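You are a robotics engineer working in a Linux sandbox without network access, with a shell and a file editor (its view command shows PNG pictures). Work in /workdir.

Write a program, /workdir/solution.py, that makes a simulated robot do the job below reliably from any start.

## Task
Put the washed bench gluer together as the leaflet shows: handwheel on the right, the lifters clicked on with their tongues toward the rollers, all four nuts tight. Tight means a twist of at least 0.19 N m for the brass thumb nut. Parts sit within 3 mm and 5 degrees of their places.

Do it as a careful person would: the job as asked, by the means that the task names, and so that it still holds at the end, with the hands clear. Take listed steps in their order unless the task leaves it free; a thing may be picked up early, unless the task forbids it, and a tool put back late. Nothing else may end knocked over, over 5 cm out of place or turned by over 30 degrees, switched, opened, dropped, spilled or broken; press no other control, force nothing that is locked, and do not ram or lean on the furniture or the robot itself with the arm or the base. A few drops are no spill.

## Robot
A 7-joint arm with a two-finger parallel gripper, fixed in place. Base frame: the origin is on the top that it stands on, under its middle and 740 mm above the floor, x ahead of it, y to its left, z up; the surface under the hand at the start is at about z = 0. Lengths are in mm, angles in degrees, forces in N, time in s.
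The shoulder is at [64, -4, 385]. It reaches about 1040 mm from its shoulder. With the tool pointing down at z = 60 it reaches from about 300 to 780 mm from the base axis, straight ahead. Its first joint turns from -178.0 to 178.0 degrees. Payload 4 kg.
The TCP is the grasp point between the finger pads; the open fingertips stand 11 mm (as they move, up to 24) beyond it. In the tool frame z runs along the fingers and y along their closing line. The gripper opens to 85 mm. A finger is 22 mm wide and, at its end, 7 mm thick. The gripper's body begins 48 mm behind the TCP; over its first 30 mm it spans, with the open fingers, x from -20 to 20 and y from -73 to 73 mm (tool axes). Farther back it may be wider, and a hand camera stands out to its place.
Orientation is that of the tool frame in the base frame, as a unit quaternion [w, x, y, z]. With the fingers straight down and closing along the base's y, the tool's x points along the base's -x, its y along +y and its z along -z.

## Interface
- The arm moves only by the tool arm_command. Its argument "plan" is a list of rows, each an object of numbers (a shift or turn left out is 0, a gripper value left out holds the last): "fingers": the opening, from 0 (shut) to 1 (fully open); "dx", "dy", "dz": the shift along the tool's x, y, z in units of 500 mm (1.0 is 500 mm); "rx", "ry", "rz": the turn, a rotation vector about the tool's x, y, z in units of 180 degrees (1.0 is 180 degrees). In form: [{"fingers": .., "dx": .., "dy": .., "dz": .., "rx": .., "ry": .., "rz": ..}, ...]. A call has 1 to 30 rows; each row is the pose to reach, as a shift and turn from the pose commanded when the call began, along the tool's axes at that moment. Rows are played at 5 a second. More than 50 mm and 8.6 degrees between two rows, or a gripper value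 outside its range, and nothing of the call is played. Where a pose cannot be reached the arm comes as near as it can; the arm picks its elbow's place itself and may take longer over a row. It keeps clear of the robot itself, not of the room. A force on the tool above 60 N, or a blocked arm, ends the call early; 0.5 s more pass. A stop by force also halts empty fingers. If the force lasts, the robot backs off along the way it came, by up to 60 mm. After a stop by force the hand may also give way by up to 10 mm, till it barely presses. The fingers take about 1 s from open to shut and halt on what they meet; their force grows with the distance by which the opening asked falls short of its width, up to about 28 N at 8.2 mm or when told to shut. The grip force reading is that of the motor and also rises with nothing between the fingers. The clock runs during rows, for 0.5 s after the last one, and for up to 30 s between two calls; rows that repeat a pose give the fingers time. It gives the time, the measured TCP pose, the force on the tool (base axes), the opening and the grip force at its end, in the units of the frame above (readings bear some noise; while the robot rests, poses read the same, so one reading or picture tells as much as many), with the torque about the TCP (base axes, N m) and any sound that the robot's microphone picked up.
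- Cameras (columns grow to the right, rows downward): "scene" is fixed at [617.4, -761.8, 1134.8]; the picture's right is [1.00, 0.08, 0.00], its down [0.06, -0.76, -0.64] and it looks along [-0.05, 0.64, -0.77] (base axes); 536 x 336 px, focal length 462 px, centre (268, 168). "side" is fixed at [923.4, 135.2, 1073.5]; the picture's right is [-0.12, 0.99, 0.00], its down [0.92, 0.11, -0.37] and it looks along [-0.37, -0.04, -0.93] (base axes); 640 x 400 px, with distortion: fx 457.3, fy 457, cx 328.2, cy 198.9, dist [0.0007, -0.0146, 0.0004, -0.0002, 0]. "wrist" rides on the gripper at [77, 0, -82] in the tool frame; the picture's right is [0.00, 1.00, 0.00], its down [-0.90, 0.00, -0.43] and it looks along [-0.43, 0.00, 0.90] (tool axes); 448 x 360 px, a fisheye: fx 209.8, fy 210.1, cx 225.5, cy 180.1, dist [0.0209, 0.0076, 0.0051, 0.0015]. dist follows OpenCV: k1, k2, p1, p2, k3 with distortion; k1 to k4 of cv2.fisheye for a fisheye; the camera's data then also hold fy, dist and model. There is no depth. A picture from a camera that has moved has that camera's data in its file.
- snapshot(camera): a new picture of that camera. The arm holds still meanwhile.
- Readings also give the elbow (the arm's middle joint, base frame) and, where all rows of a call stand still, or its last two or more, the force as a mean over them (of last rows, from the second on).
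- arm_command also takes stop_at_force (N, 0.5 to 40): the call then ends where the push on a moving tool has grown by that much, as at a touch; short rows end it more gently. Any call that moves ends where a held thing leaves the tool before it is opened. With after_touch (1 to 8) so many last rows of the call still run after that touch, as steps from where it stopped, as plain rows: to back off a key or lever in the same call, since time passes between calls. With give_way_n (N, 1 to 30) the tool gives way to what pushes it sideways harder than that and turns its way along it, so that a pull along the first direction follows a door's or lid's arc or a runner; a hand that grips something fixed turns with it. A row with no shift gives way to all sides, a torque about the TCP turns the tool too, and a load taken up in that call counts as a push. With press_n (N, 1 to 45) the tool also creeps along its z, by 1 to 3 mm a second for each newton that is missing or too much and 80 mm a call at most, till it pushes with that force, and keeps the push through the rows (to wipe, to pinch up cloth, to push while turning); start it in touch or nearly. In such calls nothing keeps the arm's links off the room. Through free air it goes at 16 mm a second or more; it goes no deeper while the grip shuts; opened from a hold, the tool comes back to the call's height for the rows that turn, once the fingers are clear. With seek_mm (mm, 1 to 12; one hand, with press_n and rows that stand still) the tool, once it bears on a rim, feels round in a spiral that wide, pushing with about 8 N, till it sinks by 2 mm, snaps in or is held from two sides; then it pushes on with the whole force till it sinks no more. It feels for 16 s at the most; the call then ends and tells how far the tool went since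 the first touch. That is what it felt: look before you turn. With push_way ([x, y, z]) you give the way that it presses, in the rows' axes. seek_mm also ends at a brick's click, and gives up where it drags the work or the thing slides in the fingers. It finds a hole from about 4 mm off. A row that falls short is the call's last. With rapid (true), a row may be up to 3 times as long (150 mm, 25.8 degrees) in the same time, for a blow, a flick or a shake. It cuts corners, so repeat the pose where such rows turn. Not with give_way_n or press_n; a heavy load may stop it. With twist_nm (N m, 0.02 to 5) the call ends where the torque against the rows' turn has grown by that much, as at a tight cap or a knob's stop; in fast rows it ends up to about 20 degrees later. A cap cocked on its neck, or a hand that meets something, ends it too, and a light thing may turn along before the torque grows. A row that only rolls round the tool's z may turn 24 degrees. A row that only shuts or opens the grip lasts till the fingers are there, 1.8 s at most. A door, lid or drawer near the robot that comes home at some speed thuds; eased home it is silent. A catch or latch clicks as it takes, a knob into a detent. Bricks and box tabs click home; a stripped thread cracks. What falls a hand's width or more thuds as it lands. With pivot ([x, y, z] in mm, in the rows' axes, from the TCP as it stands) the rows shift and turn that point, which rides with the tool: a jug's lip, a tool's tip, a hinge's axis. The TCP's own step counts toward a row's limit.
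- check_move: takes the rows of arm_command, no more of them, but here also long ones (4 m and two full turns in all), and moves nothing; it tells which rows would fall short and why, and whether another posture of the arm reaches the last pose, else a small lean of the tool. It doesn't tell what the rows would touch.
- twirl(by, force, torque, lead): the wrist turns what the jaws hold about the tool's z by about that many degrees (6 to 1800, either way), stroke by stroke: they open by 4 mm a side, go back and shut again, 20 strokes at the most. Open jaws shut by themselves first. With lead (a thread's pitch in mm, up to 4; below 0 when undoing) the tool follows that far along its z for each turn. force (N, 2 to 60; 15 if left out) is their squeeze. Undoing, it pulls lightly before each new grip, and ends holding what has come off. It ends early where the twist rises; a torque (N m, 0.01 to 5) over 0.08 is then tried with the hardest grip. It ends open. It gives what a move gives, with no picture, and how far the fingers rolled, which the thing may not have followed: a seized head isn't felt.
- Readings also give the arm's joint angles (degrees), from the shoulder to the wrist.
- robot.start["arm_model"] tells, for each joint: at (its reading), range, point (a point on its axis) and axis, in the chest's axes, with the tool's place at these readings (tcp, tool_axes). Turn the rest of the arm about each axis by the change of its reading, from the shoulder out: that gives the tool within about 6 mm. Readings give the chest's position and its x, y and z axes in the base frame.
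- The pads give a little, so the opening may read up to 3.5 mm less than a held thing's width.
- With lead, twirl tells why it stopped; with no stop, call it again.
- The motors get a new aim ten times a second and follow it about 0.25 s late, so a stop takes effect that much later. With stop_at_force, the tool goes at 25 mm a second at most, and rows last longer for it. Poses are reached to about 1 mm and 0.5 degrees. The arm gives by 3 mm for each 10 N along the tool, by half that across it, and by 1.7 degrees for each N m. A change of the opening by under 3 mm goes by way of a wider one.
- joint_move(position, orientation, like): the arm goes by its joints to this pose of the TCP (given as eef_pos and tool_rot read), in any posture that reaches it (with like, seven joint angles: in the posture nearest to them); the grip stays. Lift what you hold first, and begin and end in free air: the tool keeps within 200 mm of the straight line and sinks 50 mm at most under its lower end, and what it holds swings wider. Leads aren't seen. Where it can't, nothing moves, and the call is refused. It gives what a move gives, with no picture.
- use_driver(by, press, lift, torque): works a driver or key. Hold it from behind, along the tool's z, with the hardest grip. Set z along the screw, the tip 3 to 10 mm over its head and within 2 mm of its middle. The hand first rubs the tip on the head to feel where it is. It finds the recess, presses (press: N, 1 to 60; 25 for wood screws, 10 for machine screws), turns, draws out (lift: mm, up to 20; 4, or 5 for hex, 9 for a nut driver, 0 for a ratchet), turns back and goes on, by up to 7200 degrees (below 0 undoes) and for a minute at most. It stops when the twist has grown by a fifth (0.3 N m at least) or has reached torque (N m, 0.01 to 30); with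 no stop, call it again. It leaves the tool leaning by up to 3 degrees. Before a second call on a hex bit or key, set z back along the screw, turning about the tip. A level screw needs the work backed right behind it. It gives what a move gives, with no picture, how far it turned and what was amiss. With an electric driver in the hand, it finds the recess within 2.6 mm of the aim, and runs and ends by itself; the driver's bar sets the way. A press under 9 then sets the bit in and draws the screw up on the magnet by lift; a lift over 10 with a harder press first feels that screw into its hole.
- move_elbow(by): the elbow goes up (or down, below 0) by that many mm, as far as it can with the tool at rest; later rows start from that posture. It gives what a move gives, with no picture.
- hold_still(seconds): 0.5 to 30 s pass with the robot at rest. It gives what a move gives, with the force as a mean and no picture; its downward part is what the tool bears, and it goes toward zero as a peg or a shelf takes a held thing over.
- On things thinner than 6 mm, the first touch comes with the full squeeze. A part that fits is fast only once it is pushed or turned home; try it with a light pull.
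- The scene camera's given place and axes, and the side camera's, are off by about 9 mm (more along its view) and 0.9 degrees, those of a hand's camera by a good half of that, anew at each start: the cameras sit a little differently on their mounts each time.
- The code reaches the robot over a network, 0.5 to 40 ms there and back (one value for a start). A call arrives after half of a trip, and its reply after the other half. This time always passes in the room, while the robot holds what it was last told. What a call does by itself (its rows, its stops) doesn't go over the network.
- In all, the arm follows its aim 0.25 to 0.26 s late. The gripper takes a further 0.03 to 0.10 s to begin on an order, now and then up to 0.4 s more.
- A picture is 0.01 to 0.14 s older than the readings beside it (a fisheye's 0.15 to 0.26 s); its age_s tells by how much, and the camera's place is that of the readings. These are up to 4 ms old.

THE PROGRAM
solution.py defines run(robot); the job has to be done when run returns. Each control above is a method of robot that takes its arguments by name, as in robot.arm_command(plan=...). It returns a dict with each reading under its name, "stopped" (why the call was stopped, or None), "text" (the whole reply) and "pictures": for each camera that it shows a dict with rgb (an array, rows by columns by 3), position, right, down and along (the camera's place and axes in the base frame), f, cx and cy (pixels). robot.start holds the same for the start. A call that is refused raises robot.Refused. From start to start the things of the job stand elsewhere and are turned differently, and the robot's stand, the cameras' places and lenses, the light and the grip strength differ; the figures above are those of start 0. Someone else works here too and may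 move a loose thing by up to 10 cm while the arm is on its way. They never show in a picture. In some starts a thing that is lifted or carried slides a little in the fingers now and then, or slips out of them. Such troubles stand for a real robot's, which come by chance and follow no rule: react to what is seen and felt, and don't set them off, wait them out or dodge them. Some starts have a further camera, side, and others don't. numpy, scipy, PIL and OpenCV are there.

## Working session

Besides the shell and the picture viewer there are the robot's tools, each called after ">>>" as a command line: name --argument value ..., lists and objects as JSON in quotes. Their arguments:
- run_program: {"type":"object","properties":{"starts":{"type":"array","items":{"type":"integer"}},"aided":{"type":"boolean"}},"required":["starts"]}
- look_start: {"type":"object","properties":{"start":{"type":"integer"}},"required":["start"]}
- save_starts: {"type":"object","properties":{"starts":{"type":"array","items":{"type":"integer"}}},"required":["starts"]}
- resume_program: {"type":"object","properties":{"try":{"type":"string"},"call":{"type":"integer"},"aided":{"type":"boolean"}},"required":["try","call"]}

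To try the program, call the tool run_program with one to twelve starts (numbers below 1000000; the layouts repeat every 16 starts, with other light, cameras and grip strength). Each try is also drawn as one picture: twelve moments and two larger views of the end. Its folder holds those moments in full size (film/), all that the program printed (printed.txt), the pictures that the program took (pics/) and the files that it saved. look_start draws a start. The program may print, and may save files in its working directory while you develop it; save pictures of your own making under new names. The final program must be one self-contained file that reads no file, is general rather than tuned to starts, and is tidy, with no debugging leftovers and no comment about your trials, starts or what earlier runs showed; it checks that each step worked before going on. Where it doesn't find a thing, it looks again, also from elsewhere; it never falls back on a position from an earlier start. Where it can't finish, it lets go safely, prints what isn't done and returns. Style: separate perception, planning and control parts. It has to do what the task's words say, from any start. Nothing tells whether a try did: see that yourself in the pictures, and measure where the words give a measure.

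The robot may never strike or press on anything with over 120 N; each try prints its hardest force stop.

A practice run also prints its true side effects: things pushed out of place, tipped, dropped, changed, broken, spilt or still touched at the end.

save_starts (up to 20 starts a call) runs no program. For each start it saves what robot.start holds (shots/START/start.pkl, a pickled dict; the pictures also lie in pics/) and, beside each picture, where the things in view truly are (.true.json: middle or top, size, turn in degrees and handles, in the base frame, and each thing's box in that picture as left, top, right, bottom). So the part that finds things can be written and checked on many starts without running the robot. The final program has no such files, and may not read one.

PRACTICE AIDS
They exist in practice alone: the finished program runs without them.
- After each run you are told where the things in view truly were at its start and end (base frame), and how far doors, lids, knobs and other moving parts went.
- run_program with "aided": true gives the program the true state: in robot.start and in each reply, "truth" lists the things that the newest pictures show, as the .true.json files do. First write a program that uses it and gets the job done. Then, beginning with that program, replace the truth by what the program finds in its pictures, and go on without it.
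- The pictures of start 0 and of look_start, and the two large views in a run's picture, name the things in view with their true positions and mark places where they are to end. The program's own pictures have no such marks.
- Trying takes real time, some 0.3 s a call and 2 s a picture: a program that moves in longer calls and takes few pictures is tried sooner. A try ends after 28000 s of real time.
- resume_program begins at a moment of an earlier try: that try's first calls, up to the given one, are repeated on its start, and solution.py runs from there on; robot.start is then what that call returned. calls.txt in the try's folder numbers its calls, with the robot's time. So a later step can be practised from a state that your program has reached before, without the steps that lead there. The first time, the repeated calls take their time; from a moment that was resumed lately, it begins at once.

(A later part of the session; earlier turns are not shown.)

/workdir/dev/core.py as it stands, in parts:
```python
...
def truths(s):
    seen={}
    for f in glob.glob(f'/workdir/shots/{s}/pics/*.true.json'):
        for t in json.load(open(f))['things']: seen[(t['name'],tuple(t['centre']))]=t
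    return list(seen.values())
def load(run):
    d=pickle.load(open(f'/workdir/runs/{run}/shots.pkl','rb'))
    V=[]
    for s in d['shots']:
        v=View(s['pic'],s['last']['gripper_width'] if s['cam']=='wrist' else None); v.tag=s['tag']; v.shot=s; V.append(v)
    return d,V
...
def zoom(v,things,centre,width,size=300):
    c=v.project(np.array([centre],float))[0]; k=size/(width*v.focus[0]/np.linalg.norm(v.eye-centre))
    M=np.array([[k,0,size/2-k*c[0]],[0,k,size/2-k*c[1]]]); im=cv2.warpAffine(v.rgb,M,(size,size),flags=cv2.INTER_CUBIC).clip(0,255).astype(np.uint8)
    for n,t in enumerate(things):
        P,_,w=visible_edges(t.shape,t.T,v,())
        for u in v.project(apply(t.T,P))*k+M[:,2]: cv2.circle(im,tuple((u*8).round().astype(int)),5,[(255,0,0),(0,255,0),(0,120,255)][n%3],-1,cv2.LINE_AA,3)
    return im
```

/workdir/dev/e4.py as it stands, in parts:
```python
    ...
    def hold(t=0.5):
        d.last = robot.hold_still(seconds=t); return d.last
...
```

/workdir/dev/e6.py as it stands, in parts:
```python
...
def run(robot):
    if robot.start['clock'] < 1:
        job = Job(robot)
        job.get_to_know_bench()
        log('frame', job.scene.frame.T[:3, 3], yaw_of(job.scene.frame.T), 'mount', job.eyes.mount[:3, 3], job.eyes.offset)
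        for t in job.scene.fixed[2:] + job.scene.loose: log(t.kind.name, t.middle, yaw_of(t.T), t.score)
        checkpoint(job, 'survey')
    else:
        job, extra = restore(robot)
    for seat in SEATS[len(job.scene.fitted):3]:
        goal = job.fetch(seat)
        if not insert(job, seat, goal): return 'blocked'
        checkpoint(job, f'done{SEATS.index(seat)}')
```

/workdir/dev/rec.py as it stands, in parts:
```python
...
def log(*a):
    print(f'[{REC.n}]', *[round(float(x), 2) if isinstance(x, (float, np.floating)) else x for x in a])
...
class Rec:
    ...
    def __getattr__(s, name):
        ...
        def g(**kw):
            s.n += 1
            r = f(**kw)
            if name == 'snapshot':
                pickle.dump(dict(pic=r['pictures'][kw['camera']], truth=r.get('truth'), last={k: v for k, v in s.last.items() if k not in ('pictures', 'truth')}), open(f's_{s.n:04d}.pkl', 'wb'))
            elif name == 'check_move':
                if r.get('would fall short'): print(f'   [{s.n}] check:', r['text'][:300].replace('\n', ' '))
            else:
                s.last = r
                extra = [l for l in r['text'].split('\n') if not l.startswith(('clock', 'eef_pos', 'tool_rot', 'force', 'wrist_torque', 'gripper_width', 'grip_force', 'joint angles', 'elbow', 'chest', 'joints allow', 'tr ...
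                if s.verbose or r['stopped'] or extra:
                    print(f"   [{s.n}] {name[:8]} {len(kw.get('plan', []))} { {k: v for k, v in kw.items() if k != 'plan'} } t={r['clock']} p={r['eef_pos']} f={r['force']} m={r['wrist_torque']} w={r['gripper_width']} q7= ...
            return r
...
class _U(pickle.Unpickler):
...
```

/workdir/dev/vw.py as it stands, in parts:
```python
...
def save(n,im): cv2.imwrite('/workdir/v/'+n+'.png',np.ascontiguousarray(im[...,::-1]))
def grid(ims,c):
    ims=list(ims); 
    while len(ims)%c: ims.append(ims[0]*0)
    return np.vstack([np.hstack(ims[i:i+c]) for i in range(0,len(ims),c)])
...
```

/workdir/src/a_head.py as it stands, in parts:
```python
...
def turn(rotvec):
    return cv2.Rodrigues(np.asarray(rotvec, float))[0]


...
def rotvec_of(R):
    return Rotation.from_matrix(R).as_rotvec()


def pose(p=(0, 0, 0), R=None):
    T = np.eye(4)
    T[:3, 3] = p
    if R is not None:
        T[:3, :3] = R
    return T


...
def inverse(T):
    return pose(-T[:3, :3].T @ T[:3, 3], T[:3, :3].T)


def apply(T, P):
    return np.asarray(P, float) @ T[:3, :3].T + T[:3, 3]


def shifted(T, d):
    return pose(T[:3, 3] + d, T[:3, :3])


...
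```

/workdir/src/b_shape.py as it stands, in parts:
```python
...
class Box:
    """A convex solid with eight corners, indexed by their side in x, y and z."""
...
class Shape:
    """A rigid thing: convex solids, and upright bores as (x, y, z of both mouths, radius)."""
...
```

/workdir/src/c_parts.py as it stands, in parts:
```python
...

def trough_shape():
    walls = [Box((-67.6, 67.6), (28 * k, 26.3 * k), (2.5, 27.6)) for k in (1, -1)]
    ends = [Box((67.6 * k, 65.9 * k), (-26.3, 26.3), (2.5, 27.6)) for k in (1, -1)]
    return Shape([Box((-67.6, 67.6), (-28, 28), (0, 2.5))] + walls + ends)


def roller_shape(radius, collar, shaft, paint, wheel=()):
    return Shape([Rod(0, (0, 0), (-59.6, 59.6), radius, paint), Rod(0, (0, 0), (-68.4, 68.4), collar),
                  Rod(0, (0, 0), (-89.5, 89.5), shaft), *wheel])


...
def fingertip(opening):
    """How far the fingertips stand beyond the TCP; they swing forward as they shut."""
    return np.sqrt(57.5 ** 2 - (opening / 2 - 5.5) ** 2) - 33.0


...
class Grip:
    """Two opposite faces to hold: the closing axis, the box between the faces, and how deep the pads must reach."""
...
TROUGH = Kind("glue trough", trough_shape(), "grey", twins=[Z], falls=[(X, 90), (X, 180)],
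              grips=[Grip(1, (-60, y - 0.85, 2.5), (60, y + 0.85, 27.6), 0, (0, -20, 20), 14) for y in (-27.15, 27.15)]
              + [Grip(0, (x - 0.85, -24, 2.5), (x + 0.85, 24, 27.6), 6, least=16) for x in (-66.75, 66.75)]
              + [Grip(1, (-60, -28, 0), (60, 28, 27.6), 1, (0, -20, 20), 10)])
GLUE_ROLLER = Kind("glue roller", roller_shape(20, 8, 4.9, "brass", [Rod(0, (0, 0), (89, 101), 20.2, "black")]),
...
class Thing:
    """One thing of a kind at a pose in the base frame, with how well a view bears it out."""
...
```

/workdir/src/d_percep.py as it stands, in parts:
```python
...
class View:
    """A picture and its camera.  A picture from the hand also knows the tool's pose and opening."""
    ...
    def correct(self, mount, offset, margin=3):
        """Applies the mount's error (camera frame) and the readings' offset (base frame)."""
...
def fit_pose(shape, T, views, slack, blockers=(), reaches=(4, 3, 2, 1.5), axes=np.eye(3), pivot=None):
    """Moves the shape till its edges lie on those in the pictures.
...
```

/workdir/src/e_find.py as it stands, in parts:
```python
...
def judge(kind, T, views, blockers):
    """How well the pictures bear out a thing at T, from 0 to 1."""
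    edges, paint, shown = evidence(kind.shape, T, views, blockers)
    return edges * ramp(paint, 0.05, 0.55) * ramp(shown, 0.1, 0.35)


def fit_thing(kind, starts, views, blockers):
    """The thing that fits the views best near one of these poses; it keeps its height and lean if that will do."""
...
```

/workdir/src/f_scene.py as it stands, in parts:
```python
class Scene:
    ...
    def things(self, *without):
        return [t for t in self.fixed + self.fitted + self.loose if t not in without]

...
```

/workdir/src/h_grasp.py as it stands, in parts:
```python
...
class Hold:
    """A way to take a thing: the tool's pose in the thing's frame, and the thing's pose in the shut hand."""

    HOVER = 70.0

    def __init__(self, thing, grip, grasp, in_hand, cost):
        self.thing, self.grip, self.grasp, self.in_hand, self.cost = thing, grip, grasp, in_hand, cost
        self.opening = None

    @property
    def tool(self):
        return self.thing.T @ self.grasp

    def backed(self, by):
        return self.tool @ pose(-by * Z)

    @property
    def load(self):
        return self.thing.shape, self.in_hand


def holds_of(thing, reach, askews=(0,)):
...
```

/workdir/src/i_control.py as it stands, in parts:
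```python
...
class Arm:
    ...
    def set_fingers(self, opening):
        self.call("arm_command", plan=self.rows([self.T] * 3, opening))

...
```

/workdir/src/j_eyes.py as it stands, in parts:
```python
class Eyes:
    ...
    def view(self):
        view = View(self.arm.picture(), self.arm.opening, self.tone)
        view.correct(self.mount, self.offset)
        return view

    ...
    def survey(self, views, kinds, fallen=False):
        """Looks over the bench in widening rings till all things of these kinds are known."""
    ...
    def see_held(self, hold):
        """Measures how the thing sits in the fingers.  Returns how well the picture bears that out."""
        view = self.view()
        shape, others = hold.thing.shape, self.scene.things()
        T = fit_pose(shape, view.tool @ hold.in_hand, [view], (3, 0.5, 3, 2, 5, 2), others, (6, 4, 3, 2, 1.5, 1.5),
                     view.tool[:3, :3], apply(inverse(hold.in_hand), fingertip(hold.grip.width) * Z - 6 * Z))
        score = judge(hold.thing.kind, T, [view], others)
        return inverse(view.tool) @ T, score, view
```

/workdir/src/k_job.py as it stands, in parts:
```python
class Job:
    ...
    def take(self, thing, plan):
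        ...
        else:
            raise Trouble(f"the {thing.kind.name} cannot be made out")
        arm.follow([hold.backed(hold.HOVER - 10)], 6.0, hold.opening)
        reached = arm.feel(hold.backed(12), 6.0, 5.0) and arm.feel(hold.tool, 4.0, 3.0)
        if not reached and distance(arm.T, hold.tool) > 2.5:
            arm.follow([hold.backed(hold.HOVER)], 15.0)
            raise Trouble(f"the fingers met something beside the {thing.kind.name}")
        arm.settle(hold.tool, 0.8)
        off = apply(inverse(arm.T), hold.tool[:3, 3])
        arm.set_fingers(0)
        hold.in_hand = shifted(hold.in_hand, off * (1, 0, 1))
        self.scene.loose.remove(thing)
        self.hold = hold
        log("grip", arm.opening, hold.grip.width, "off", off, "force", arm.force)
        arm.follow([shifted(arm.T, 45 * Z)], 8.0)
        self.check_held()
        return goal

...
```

```bash
cd /workdir && cat runs/013_start0/log.txt | cut -c1-260
```

```text
   [3] hold_sti 0 {'seconds': 0.6} t=4.0 p=[382.4, 258.5, 322.9] f=[0.3, 0.2, 0.3] m=[0.0, -0.02, -0.02] w=84.9 q7=113 mean force: [0.02, -0.01, 0.07]
   [7] hold_sti 0 {'seconds': 0.6} t=10.8 p=[219.8, 422.5, 387.3] f=[-0.5, 0.5, 0.4] m=[0.02, 0.01, 0.01] w=84.9 q7=87 mean force: [-0.04, 0.0, 0.09]
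   [11] hold_sti 0 {'seconds': 0.6} t=15.8 p=[476.3, 217.5, 163.5] f=[0.7, 0.7, -0.2] m=[-0.02, 0.0, 0.01] w=84.9 q7=103 mean force: [-0.22, -0.16, 0.21]
   [15] hold_sti 0 {'seconds': 0.6} t=20.7 p=[506.8, 170.3, 164.7] f=[0.3, 0.0, -0.9] m=[0.0, -0.01, -0.02] w=84.9 q7=71 mean force: [0.11, 0.17, -0.15]
   [19] hold_sti 0 {'seconds': 0.6} t=26.3 p=[451.3, 119.6, 205.5] f=[-0.1, 0.5, 0.3] m=[0.0, -0.01, -0.03] w=84.9 q7=33 mean force: [0.46, -0.06, -0.19]
   [23] hold_sti 0 {'seconds': 0.6} t=31.2 p=[453.8, 194.5, 162.5] f=[-0.3, 0.7, -0.7] m=[-0.02, 0.0, 0.04] w=84.9 q7=-87 mean force: [-0.13, -0.11, -0.07]
   [30] hold_sti 0 {'seconds': 0.6} t=43.2 p=[493.7, 181.7, 166.7] f=[-0.4, -0.1, -0.1] m=[0.04, 0.01, -0.03] w=84.9 q7=-22 mean force: [-0.01, -0.29, -0.04]
   [34] hold_sti 0 {'seconds': 0.6} t=47.4 p=[352.4, 85.2, 161.9] f=[0.5, -1.1, 0.0] m=[-0.01, -0.01, -0.02] w=84.9 q7=-19 mean force: [0.03, -0.08, 0.11]
   [38] hold_sti 0 {'seconds': 0.6} t=51.0 p=[498.2, -36.4, 160.3] f=[-0.9, -0.8, 0.3] m=[0.03, 0.01, 0.0] w=84.9 q7=-18 mean force: [-0.22, 0.07, 0.19]
   [42] hold_sti 0 {'seconds': 0.6} t=55.3 p=[727.0, 190.4, 164.3] f=[0.0, -0.1, -0.3] m=[0.04, 0.02, 0.04] w=84.9 q7=-66 mean force: [-0.05, -0.01, -0.11]
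   [46] hold_sti 0 {'seconds': 0.6} t=59.0 p=[626.2, 343.9, 161.2] f=[0.5, -0.2, 1.1] m=[0.03, 0.02, -0.03] w=84.9 q7=-66 mean force: [-0.05, 0.15, -0.27]
   [50] hold_sti 0 {'seconds': 0.6} t=74.0 p=[699.7, 433.7, 151.3] f=[-0.8, -0.2, -0.6] m=[0.01, 0.03, -0.02] w=84.9 q7=-62 mean force: [-0.04, -0.28, 0.11]
   [54] hold_sti 0 {'seconds': 0.6} t=77.4 p=[797.8, 318.3, 149.3] f=[0.0, 0.7, 0.0] m=[0.02, -0.05, -0.01] w=84.9 q7=-63 mean force: [-0.12, -0.3, 0.15]
   [58] hold_sti 0 {'seconds': 0.6} t=83.8 p=[292.1, -180.5, 158.8] f=[-0.6, -0.1, 0.1] m=[0.0, -0.02, -0.02] w=84.9 q7=-43 mean force: [0.18, -0.07, 0.2]
   [62] hold_sti 0 {'seconds': 0.6} t=87.6 p=[234.7, -85.4, 152.8] f=[-0.3, 0.2, 1.0] m=[0.0, 0.01, -0.01] w=84.9 q7=-32 mean force: [0.03, 0.01, -0.06]
   [66] hold_sti 0 {'seconds': 0.6} t=95.0 p=[41.5, -218.3, 151.5] f=[0.7, -0.1, 0.3] m=[0.0, 0.01, -0.01] w=84.9 q7=-18 mean force: [0.01, -0.2, 0.13]
   [70] hold_sti 0 {'seconds': 0.6} t=98.5 p=[169.2, -302.4, 160.2] f=[-1.1, -1.0, -0.5] m=[-0.01, -0.02, -0.01] w=84.9 q7=-22 mean force: [-0.32, 0.24, -0.02]
   [75] hold_sti 0 {'seconds': 0.6} t=108.2 p=[872.9, 413.8, 120.7] f=[-0.1, -0.1, -0.2] m=[0.0, 0.03, 0.0] w=84.9 q7=-84 mean force: [-0.09, -0.39, 0.04]
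   [79] hold_sti 0 {'seconds': 0.6} t=112.6 p=[797.9, 541.1, 140.3] f=[0.3, 0.3, 0.6] m=[-0.01, 0.0, -0.01] w=84.9 q7=-39 mean force: [0.52, -0.01, -0.27]
   [83] hold_sti 0 {'seconds': 0.6} t=119.4 p=[845.4, 440.6, 195.7] f=[0.1, 0.3, 0.3] m=[-0.01, 0.03, -0.03] w=84.9 q7=-101 mean force: [-0.12, 0.05, 0.03]
   [88] hold_sti 0 {'seconds': 0.6} t=125.9 p=[644.6, -17.2, 161.9] f=[-0.7, 0.4, -0.7] m=[0.03, -0.02, -0.02] w=84.9 q7=-113 mean force: [0.34, 0.01, -0.08]
   [92] hold_sti 0 {'seconds': 0.6} t=132.5 p=[2.0, -280.5, 163.3] f=[0.4, 0.9, 0.7] m=[-0.02, 0.01, -0.01] w=84.9 q7=-84 mean force: [-0.14, -0.08, 0.23]
   [96] hold_sti 0 {'seconds': 0.6} t=139.1 p=[388.1, 262.7, 162.3] f=[0.1, -0.8, 0.3] m=[-0.03, -0.02, 0.02] w=84.9 q7=-117 mean force: [-0.01, 0.07, -0.08]
[97] frame [491.55 194.3   -0.  ] 45.04 mount [-3.47 -0.71  1.01] [1.28 0.76 0.11]
[97] leaflet [315.   420.1  135.68] 53.08 0.64
[97] feed table [626.03 446.94  21.1 ] 53.2 0.85
[97] glue roller [298.2   31.73  24.88] 59.97 0.84
[97] feed roller [236.19  68.18  24.12] 59.65 0.76
[97] glue trough [ 303.78 -152.75   13.75] 72.28 0.8
[97] roller rest [269.24  48.34  13.53] 60.11 0.79
[97] bearing block [668.07 143.05  16.77] 126.62 0.92
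[97] bearing block [716.62 260.13  16.84] 141.88 0.88
[97] sheet lifter [751.73 163.58  11.88] 16.27 0.9
[97] sheet lifter [542.14  95.01  12.02] 135.76 0.85
[97] sheet lifter [437.12 -10.4   12.05] 96.67 0.83
[97] thumb nut [681.71 339.22   5.92] 45.04 0.94
[97] thumb nut [661.56 199.74   5.91] 45.03 0.92
[97] thumb nut [805.41 225.99   6.03] 45.04 0.89
[97] top strap [774.3  414.35   6.08] 152.57 0.94
[97] thumb nut [813.83 495.66   5.95] 45.03 0.93
   [98] hold_sti 0 {'seconds': 0.5} t=143.7 p=[388.1, 262.7, 162.3] f=[-0.7, 0.2, 0.6] m=[-0.02, 0.01, -0.01] w=84.9 q7=-117 mean force: [0.15, 0.04, 0.29]
[98] CHECKPOINT survey
   [102] hold_sti 0 {'seconds': 0.6} t=153.8 p=[329.3, -162.9, 104.6] f=[0.1, 0.4, -1.2] m=[-0.01, 0.01, 0.03] w=84.9 q7=105 mean force: [0.04, 0.15, -0.27]
[103] hover glue trough [ 304.93 -152.1    13.91] moved 1.32 0.25 score 0.84
   [108] arm_comm 3 {} t=161.8 p=[331.2, -160.3, 32.8] f=[1.1, 3.2, 1.3] m=[-0.57, 0.44, 0.04] w=2.6 q7=104 mean force: [-0.14, -0.02, 0.56]
[108] grip 2.6 1.7 off [-0.01 -0.62 -0.31] force [1.1 3.2 1.3]
   [110] hold_sti 0 {'seconds': 0.6} t=164.7 p=[331.0, -161.4, 76.8] f=[-0.4, 0.0, -1.6] m=[-0.01, -0.04, 0.02] w=2.6 q7=103 mean force: [-0.19, -0.25, -1.9]
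[111] held 0.73 shift [-0.25 -0.26  1.49] turn [-1.55  1.1   0.48] w 2.6 force [-0.4  0.  -1.6]
   [115] hold_sti 0 {'seconds': 0.6} t=173.3 p=[510.7, 174.7, 112.1] f=[-0.1, 0.1, -1.0] m=[-0.06, -0.06, 0.0] w=2.6 q7=36 mean force: [0.03, -0.11, -1.83]
[116] held 0.73 shift [ 0.93  0.84 -1.44] turn [-2.08  0.86  0.83] w 2.6 force [-0.1  0.1 -1. ]
[116] frame refit [-0.26  0.18 -0.  ] -0.02 [0.82 1.   0.33]
   [122] hold_sti 0 {'seconds': 0.5} t=179.8 p=[511.7, 174.7, 87.7] f=[0.0, 0.2, -1.5] m=[-0.03, -0.05, -0.01] w=2.6 q7=38 mean force: [0.12, 0.16, -2.15]
[122] CHECKPOINT over0
   [123] arm_comm 13 {'stop_at_force': 5.0} t=182.9 p=[512.3, 174.9, 69.7] f=[0.8, -0.2, -1.6] m=[-0.04, 0.01, -0.05] w=2.6 q7=38 stopped in row 12: the force on the tool changed by as much as was asked; the commanded pose now lies on the row's line, as far al
[123] down False 28.63 [ 0.8 -0.2 -1.6] [ 0.03 -0.59 28.63]
```

```bash
cd /workdir && ls runs/013_start0 runs/013_start0/film | head -70 | tr '\n' ' '; cat > dev/m.py <<'EOF'
import sys,glob,cv2,numpy as np
fs=[f for a in sys.argv[2:] for f in sorted(glob.glob('/workdir/runs/'+a))]
c=int(sys.argv[1]); ims=[cv2.imread(f) for f in fs]; h,w=ims[0].shape[:2]; k=min(1,1400/c/w); ims=[cv2.resize(i,(int(w*k),int(h*k)),interpolation=cv2.INTER_AREA) for i in ims]
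while len(ims)%c: ims.append(ims[0]*0)
cv2.imwrite('/workdir/v/a.png',np.vstack([np.hstack(ims[i:i+c]) for i in range(0,len(ims),c)]))
EOF
python dev/m.py 2 '013_start0/o_*'; sed -i "s/'joints allow', 'truth'))\]/'joints allow', 'truth', 'mean force'))]/" dev/rec.py
```

```text
runs/013_start0: c_0098_survey.pkl c_0122_over0.pkl calls.txt film film.png log.txt o_0111.png o_0116.png pics printed.txt s_0004.pkl s_0008.pkl s_0012.pkl s_0016.pkl s_0020.pkl s_0024.pkl s_0031.pkl s_0035.pkl s_0039.pkl s_0043.pkl s_0047.pkl s_0051.pkl s_0055.pkl s_0059.pkl s_0063.pkl s_0067.pkl s_0071.pkl s_0076.pkl s_0080.pkl s_0084.pkl s_0089.pkl s_0093.pkl s_0097.pkl s_0103.pkl s_0111.pkl s_0116.pkl solution.py  runs/013_start0/film: 00_0s.png 01_15s.png 02_26s.png 03_46s.png 04_71s.png 05_83s.png 06_97s.png 07_108s.png 08_123s.png 09_149s.png 10_169s.png 11_183s.png 
```

View /workdir/v/a.png

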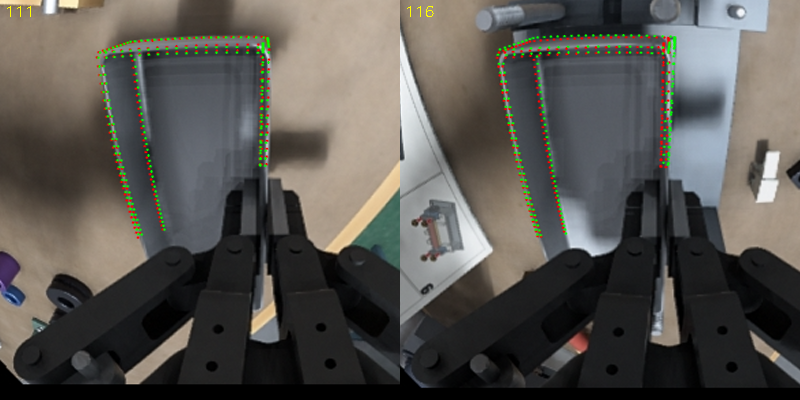

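View /workdir/runs/013_start0/film.png

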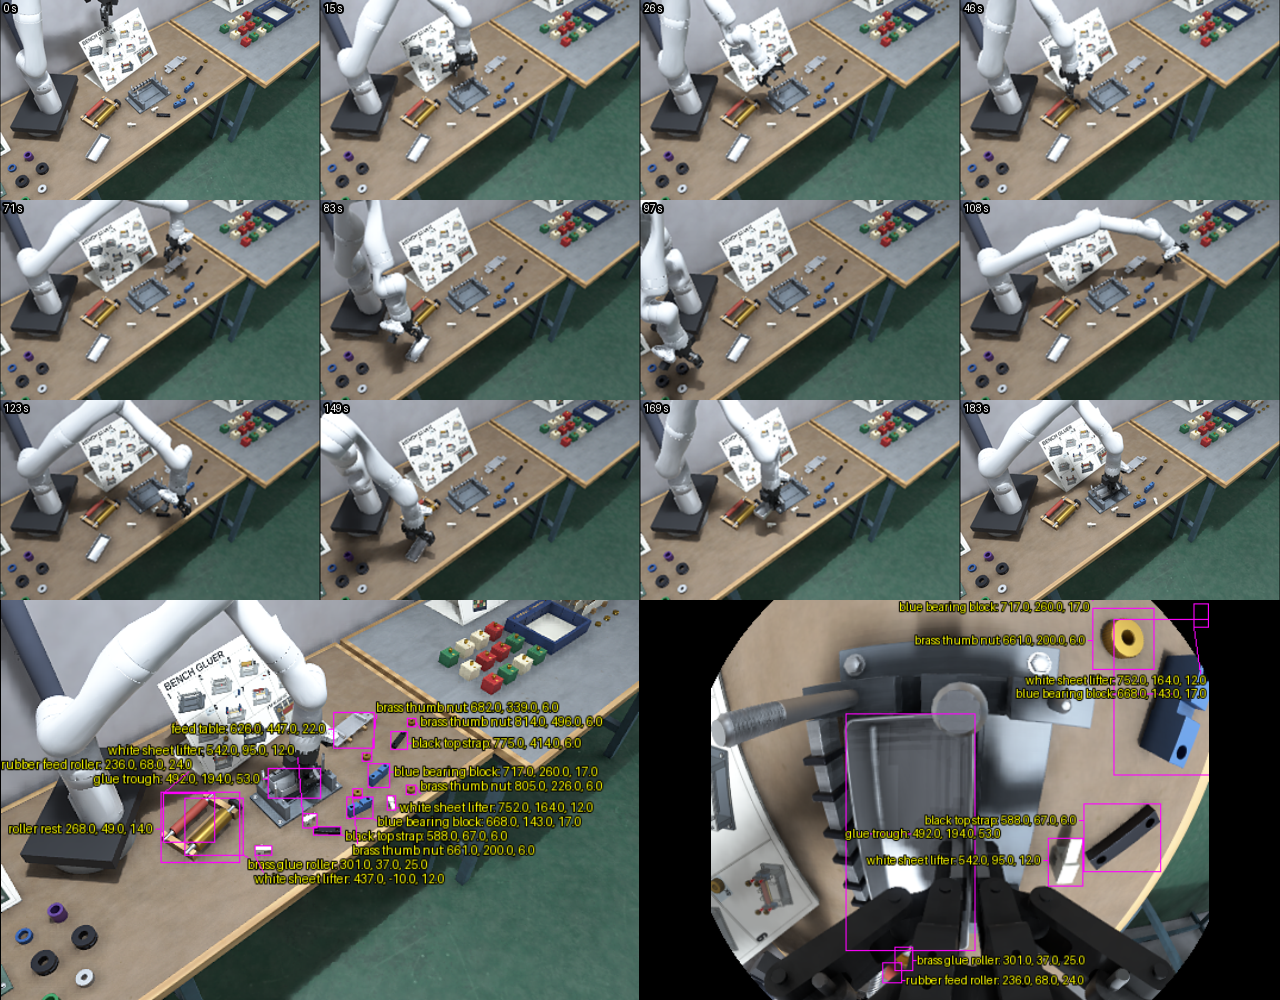

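```bash
cd /workdir/dev && cat >> core.py <<'EOF'
def _rec():
    if 'restore' not in globals(): exec(compile(open('/workdir/dev/rec.py').read(),'rec','exec'),globals())
def ckpt(path):
    _rec(); f=open(sorted(glob.glob('/workdir/runs/'+path))[-1],'rb'); pickle.load(f); return _U(f).load()
def shot(run,n,job=None):
    job=job or ckpt(run+'/c_*survey.pkl')[0]
    s=pickle.load(open(f'/workdir/runs/{run}/s_{n:04d}.pkl','rb')); v=View(s['pic'],s['last']['gripper_width'],job.eyes.tone); v.correct(job.eyes.mount,job.eyes.offset); v.shot=s; return v
EOF
cat > t9.py <<'EOF'
from core import *
print({t['name']:t.get('size') for t in truths(0)})
job,_=ckpt('013_start0/c_*survey.pkl'); t=[t for t in job.scene.loose if t.kind is TROUGH][0]
v=shot('013_start0',103,job); v2=shot('013_start0',59,job)
f=fit_thing(TROUGH,[t.T],[v],[])
save('a',grid([zoom(v,[],t.middle,170,650),zoom(v,[t,f],t.middle,170,650)],2))
EOF
python t9.py
```

```text
{'glue trough': [137.0, 56.0, 28.0], 'brass glue roller': [42.0, 42.0, 191.0], 'rubber feed roller': [24.0, 24.0, 180.0], 'blue bearing block': [16.0, 70.0, 34.0], 'black top strap': [16.0, 70.0, 12.0], 'feed table': [174.0, 55.0, 19.0], 'brass thumb nut': [25.0, 25.0, 12.0], 'white sheet lifter': [14.0, 41.0, 24.0], 'leaflet': [420.0, 193.0, 265.0]}
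```

View /workdir/v/a.png

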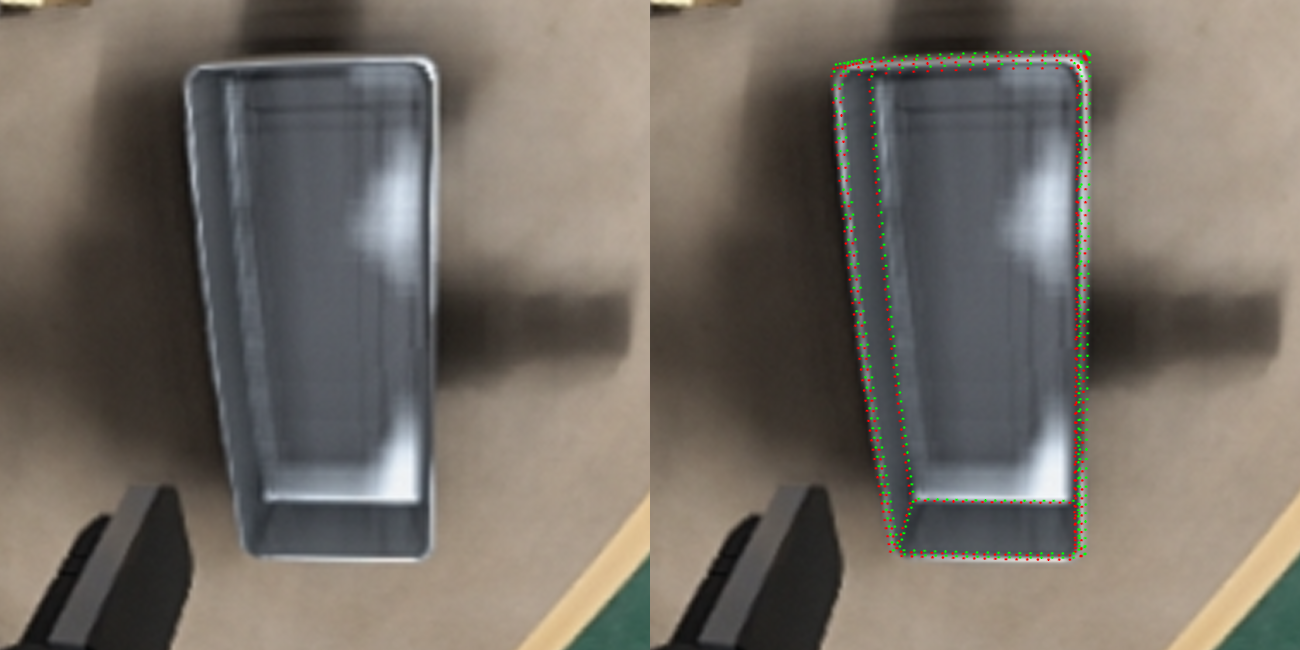

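```bash
cd /workdir && python - <<'EOF'
p='src/c_parts.py'; s=open(p).read()
i=s.index('def trough_shape'); j=s.index('def roller_shape')
s=s[:i]+'''def trough_shape():
    walls = [Box((-68.4, 68.4), (28 * k, 26 * k), (2, 28)) for k in (1, -1)]
    ends = [Box((68.4 * k, 66.4 * k), (-26, 26), (2, 28)) for k in (1, -1)]
    return Shape([Box((-68.4, 68.4), (-28, 28), (0, 2))] + walls + ends)


'''+s[j:]
s=s.replace("Grip(1, (-60, y - 0.85, 2.5), (60, y + 0.85, 27.6), 0, (0, -20, 20), 14) for y in (-27.15, 27.15)","Grip(1, (-60, y - 1, 2.5), (60, y + 1, 28), 0, (0, -20, 20), 14) for y in (-27, 27)")
s=s.replace("Grip(0, (x - 0.85, -24, 2.5), (x + 0.85, 24, 27.6), 6, least=16) for x in (-66.75, 66.75)","Grip(0, (x - 1, -24, 2.5), (x + 1, 24, 28), 6, least=16) for x in (-67.4, 67.4)")
s=s.replace("(60, 28, 27.6), 1,","(60, 28, 28), 1,")
open(p,'w').write(s)
p='src/e_find.py'; s=open(p).read()
s+='''

def fit_held(kind, in_hand, pads, view, blockers):
    """A held thing as a view shows it, given its last pose in the tool frame and the pads' middle there.

    The pads leave it few ways to move, so a freer fit is taken only where it explains the picture clearly better.
    """
    T, axes, pivot = view.tool @ in_hand, view.tool[:3, :3], apply(inverse(in_hand), pads)
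    best = Thing(kind, T, judge(kind, T, [view], blockers) - 0.03)
    for slack, price in (((2, 0, 0, 0, 0, 0), 0.0), ((4, 0, 4, 0, 6, 0), 0.05), ((4, 2, 4, 4, 6, 4), 0.12)):
        U = fit_pose(kind.shape, T, [view], slack, blockers, (5, 4, 3, 2, 1.5, 1.5), axes, pivot)
        found = Thing(kind, U, judge(kind, U, [view], blockers) - price)
        log("   fit", best.score, found.score + price, apply(inverse(view.tool) @ U, pivot) - pads, np.degrees(rotvec_of(axes.T @ U[:3, :3] @ T[:3, :3].T @ axes)))
        best = max(best, found, key=lambda t: t.score)
    return best
'''
open(p,'w').write(s)
p='src/j_eyes.py'; s=open(p).read()
i=s.index('        shape, others = hold.thing.shape')
s=s[:i]+'''        found = fit_held(hold.thing.kind, hold.in_hand, hold.pads, view, self.scene.things())
        return inverse(view.tool) @ found.T, found.score, view
'''
open(p,'w').write(s)
p='src/h_grasp.py'; s=open(p).read()
s=s.replace('''    @property
    def load(self):''','''    @property
    def pads(self):
        return (fingertip(self.grip.width) - 6) * Z

    def shut_at(self, tool):
        """Allows for the tool having shut a little off its aim; across the pads the fingers put that right."""
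        off = inverse(tool @ pose(self.pads)) @ self.tool @ pose(self.pads)
        slip = pose(off[:3, 3] * (1, 0, 1), turn(rotvec_of(off[:3, :3]) * Y))
        self.in_hand = pose(self.pads) @ slip @ pose(-self.pads) @ self.in_hand

    @property
    def load(self):''')
open(p,'w').write(s)
p='src/k_job.py'; s=open(p).read()
s=s.replace('''        off = apply(inverse(arm.T), hold.tool[:3, 3])
        arm.set_fingers(0)
        hold.in_hand = shifted(hold.in_hand, off * (1, 0, 1))
''','''        off = apply(inverse(arm.T), hold.tool[:3, 3])
        hold.shut_at(arm.T)
        arm.set_fingers(0)
''')
open(p,'w').write(s)
EOF
sed -i 's/fitted):3\]/fitted):11]/' dev/e6.py; ./build.sh dev/rec.py dev/e6.py; sed -n 96,100p runs/013_start0/calls.txt | cut -c1-150
```

```text
1666 solution.py
96 139.2 s snapshot
97 143.7 s hold_still
98 144.1 s check_move
99 149.4 s arm_command
100 152.6 s move_elbow
```

>>> resume_program --try "013_start0" --call 98

```text
start 0: the program ran to its end; ended at 261 s after 95 calls; force stops 0; side effects: gluer lifter is still touched; picture: runs/014_start0/film.png
truly, at the start (base frame, mm): glue trough middle [304.0, -152.0, 14.0], turned 72.0 degrees; brass glue roller middle [301.0, 37.0, 25.0], turned -30.0 degrees; rubber feed roller middle [236.0, 68.0, 24.0], turned -30.0 degrees; blue bearing block middle [668.0, 143.0, 17.0], turned -53.0 degrees; black top strap middle [775.0, 414.0, 6.0], turned 153.0 degrees; blue bearing block middle [717.0, 260.0, 17.0], turned -38.0 degrees; black top strap middle [588.0, 67.0, 6.0], turned 93.0 degrees; feed table middle [626.0, 447.0, 22.0], turned 53.0 degrees; brass thumb nut middle [661.0, 200.0, 6.0], turned 121.0 degrees; brass thumb nut middle [682.0, 339.0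, 6.0], turned 6.0 degrees; brass thumb nut middle [805.0, 226.0, 6.0], turned 138.0 degrees; brass thumb nut middle [814.0, 496.0, 6.0], turned 102.0 degrees; white sheet lifter middle [437.0, -10.0, 12.0], turned 97.0 degrees; white sheet lifter middle [542.0, 95.0, 12.0], turned 135.0 degrees; white sheet lifter middle [752.0, 164.0, 12.0], turned 17.0 degrees; leaflet middle [316.0, 422.0, 133.0], turned 53.0 degrees
truly, at the end (base frame, mm): glue trough middle [492.0, 194.0, 24.0], turned 45.0 degrees; brass glue roller middle [495.0, 199.0, 48.0], turned -45.0 degrees; rubber feed roller middle [236.0, 68.0, 24.0], turned -30.0 degrees; blue bearing block middle [668.0, 143.0, 17.0], turned -53.0 degrees; black top strap middle [775.0, 414.0, 6.0], turned 153.0 degrees; blue bearing block middle [717.0, 260.0, 17.0], turned -38.0 degrees; black top strap middle [588.0, 67.0, 6.0], turned 93.0 degrees; feed table middle [626.0, 447.0, 22.0], turned 53.0 degrees; brass thumb nut middle [661.0, 200.0, 6.0], turned 121.0 degrees; brass thumb nut middle [682.0, 339.0, 6.0], turned 6.0 degrees; brass thumb nut middle [805.0, 226.0, 6.0], turned 138.0 degrees; brass thumb nut middle [814.0, 496.0, 6.0], turned 102.0 degrees; white sheet lifter middle [437.0, -10.0, 12.0], turned 97.0 degrees; white sheet lifter middle [468.0, 218.0, 70.0], turned 45.0 degrees; white sheet lifter middle [752.0, 164.0, 12.0], turned 17.0 degrees; roller rest middle [268.0, 50.0, 14.0], turned 60.0 degrees
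blocked real 77 calls 193
```

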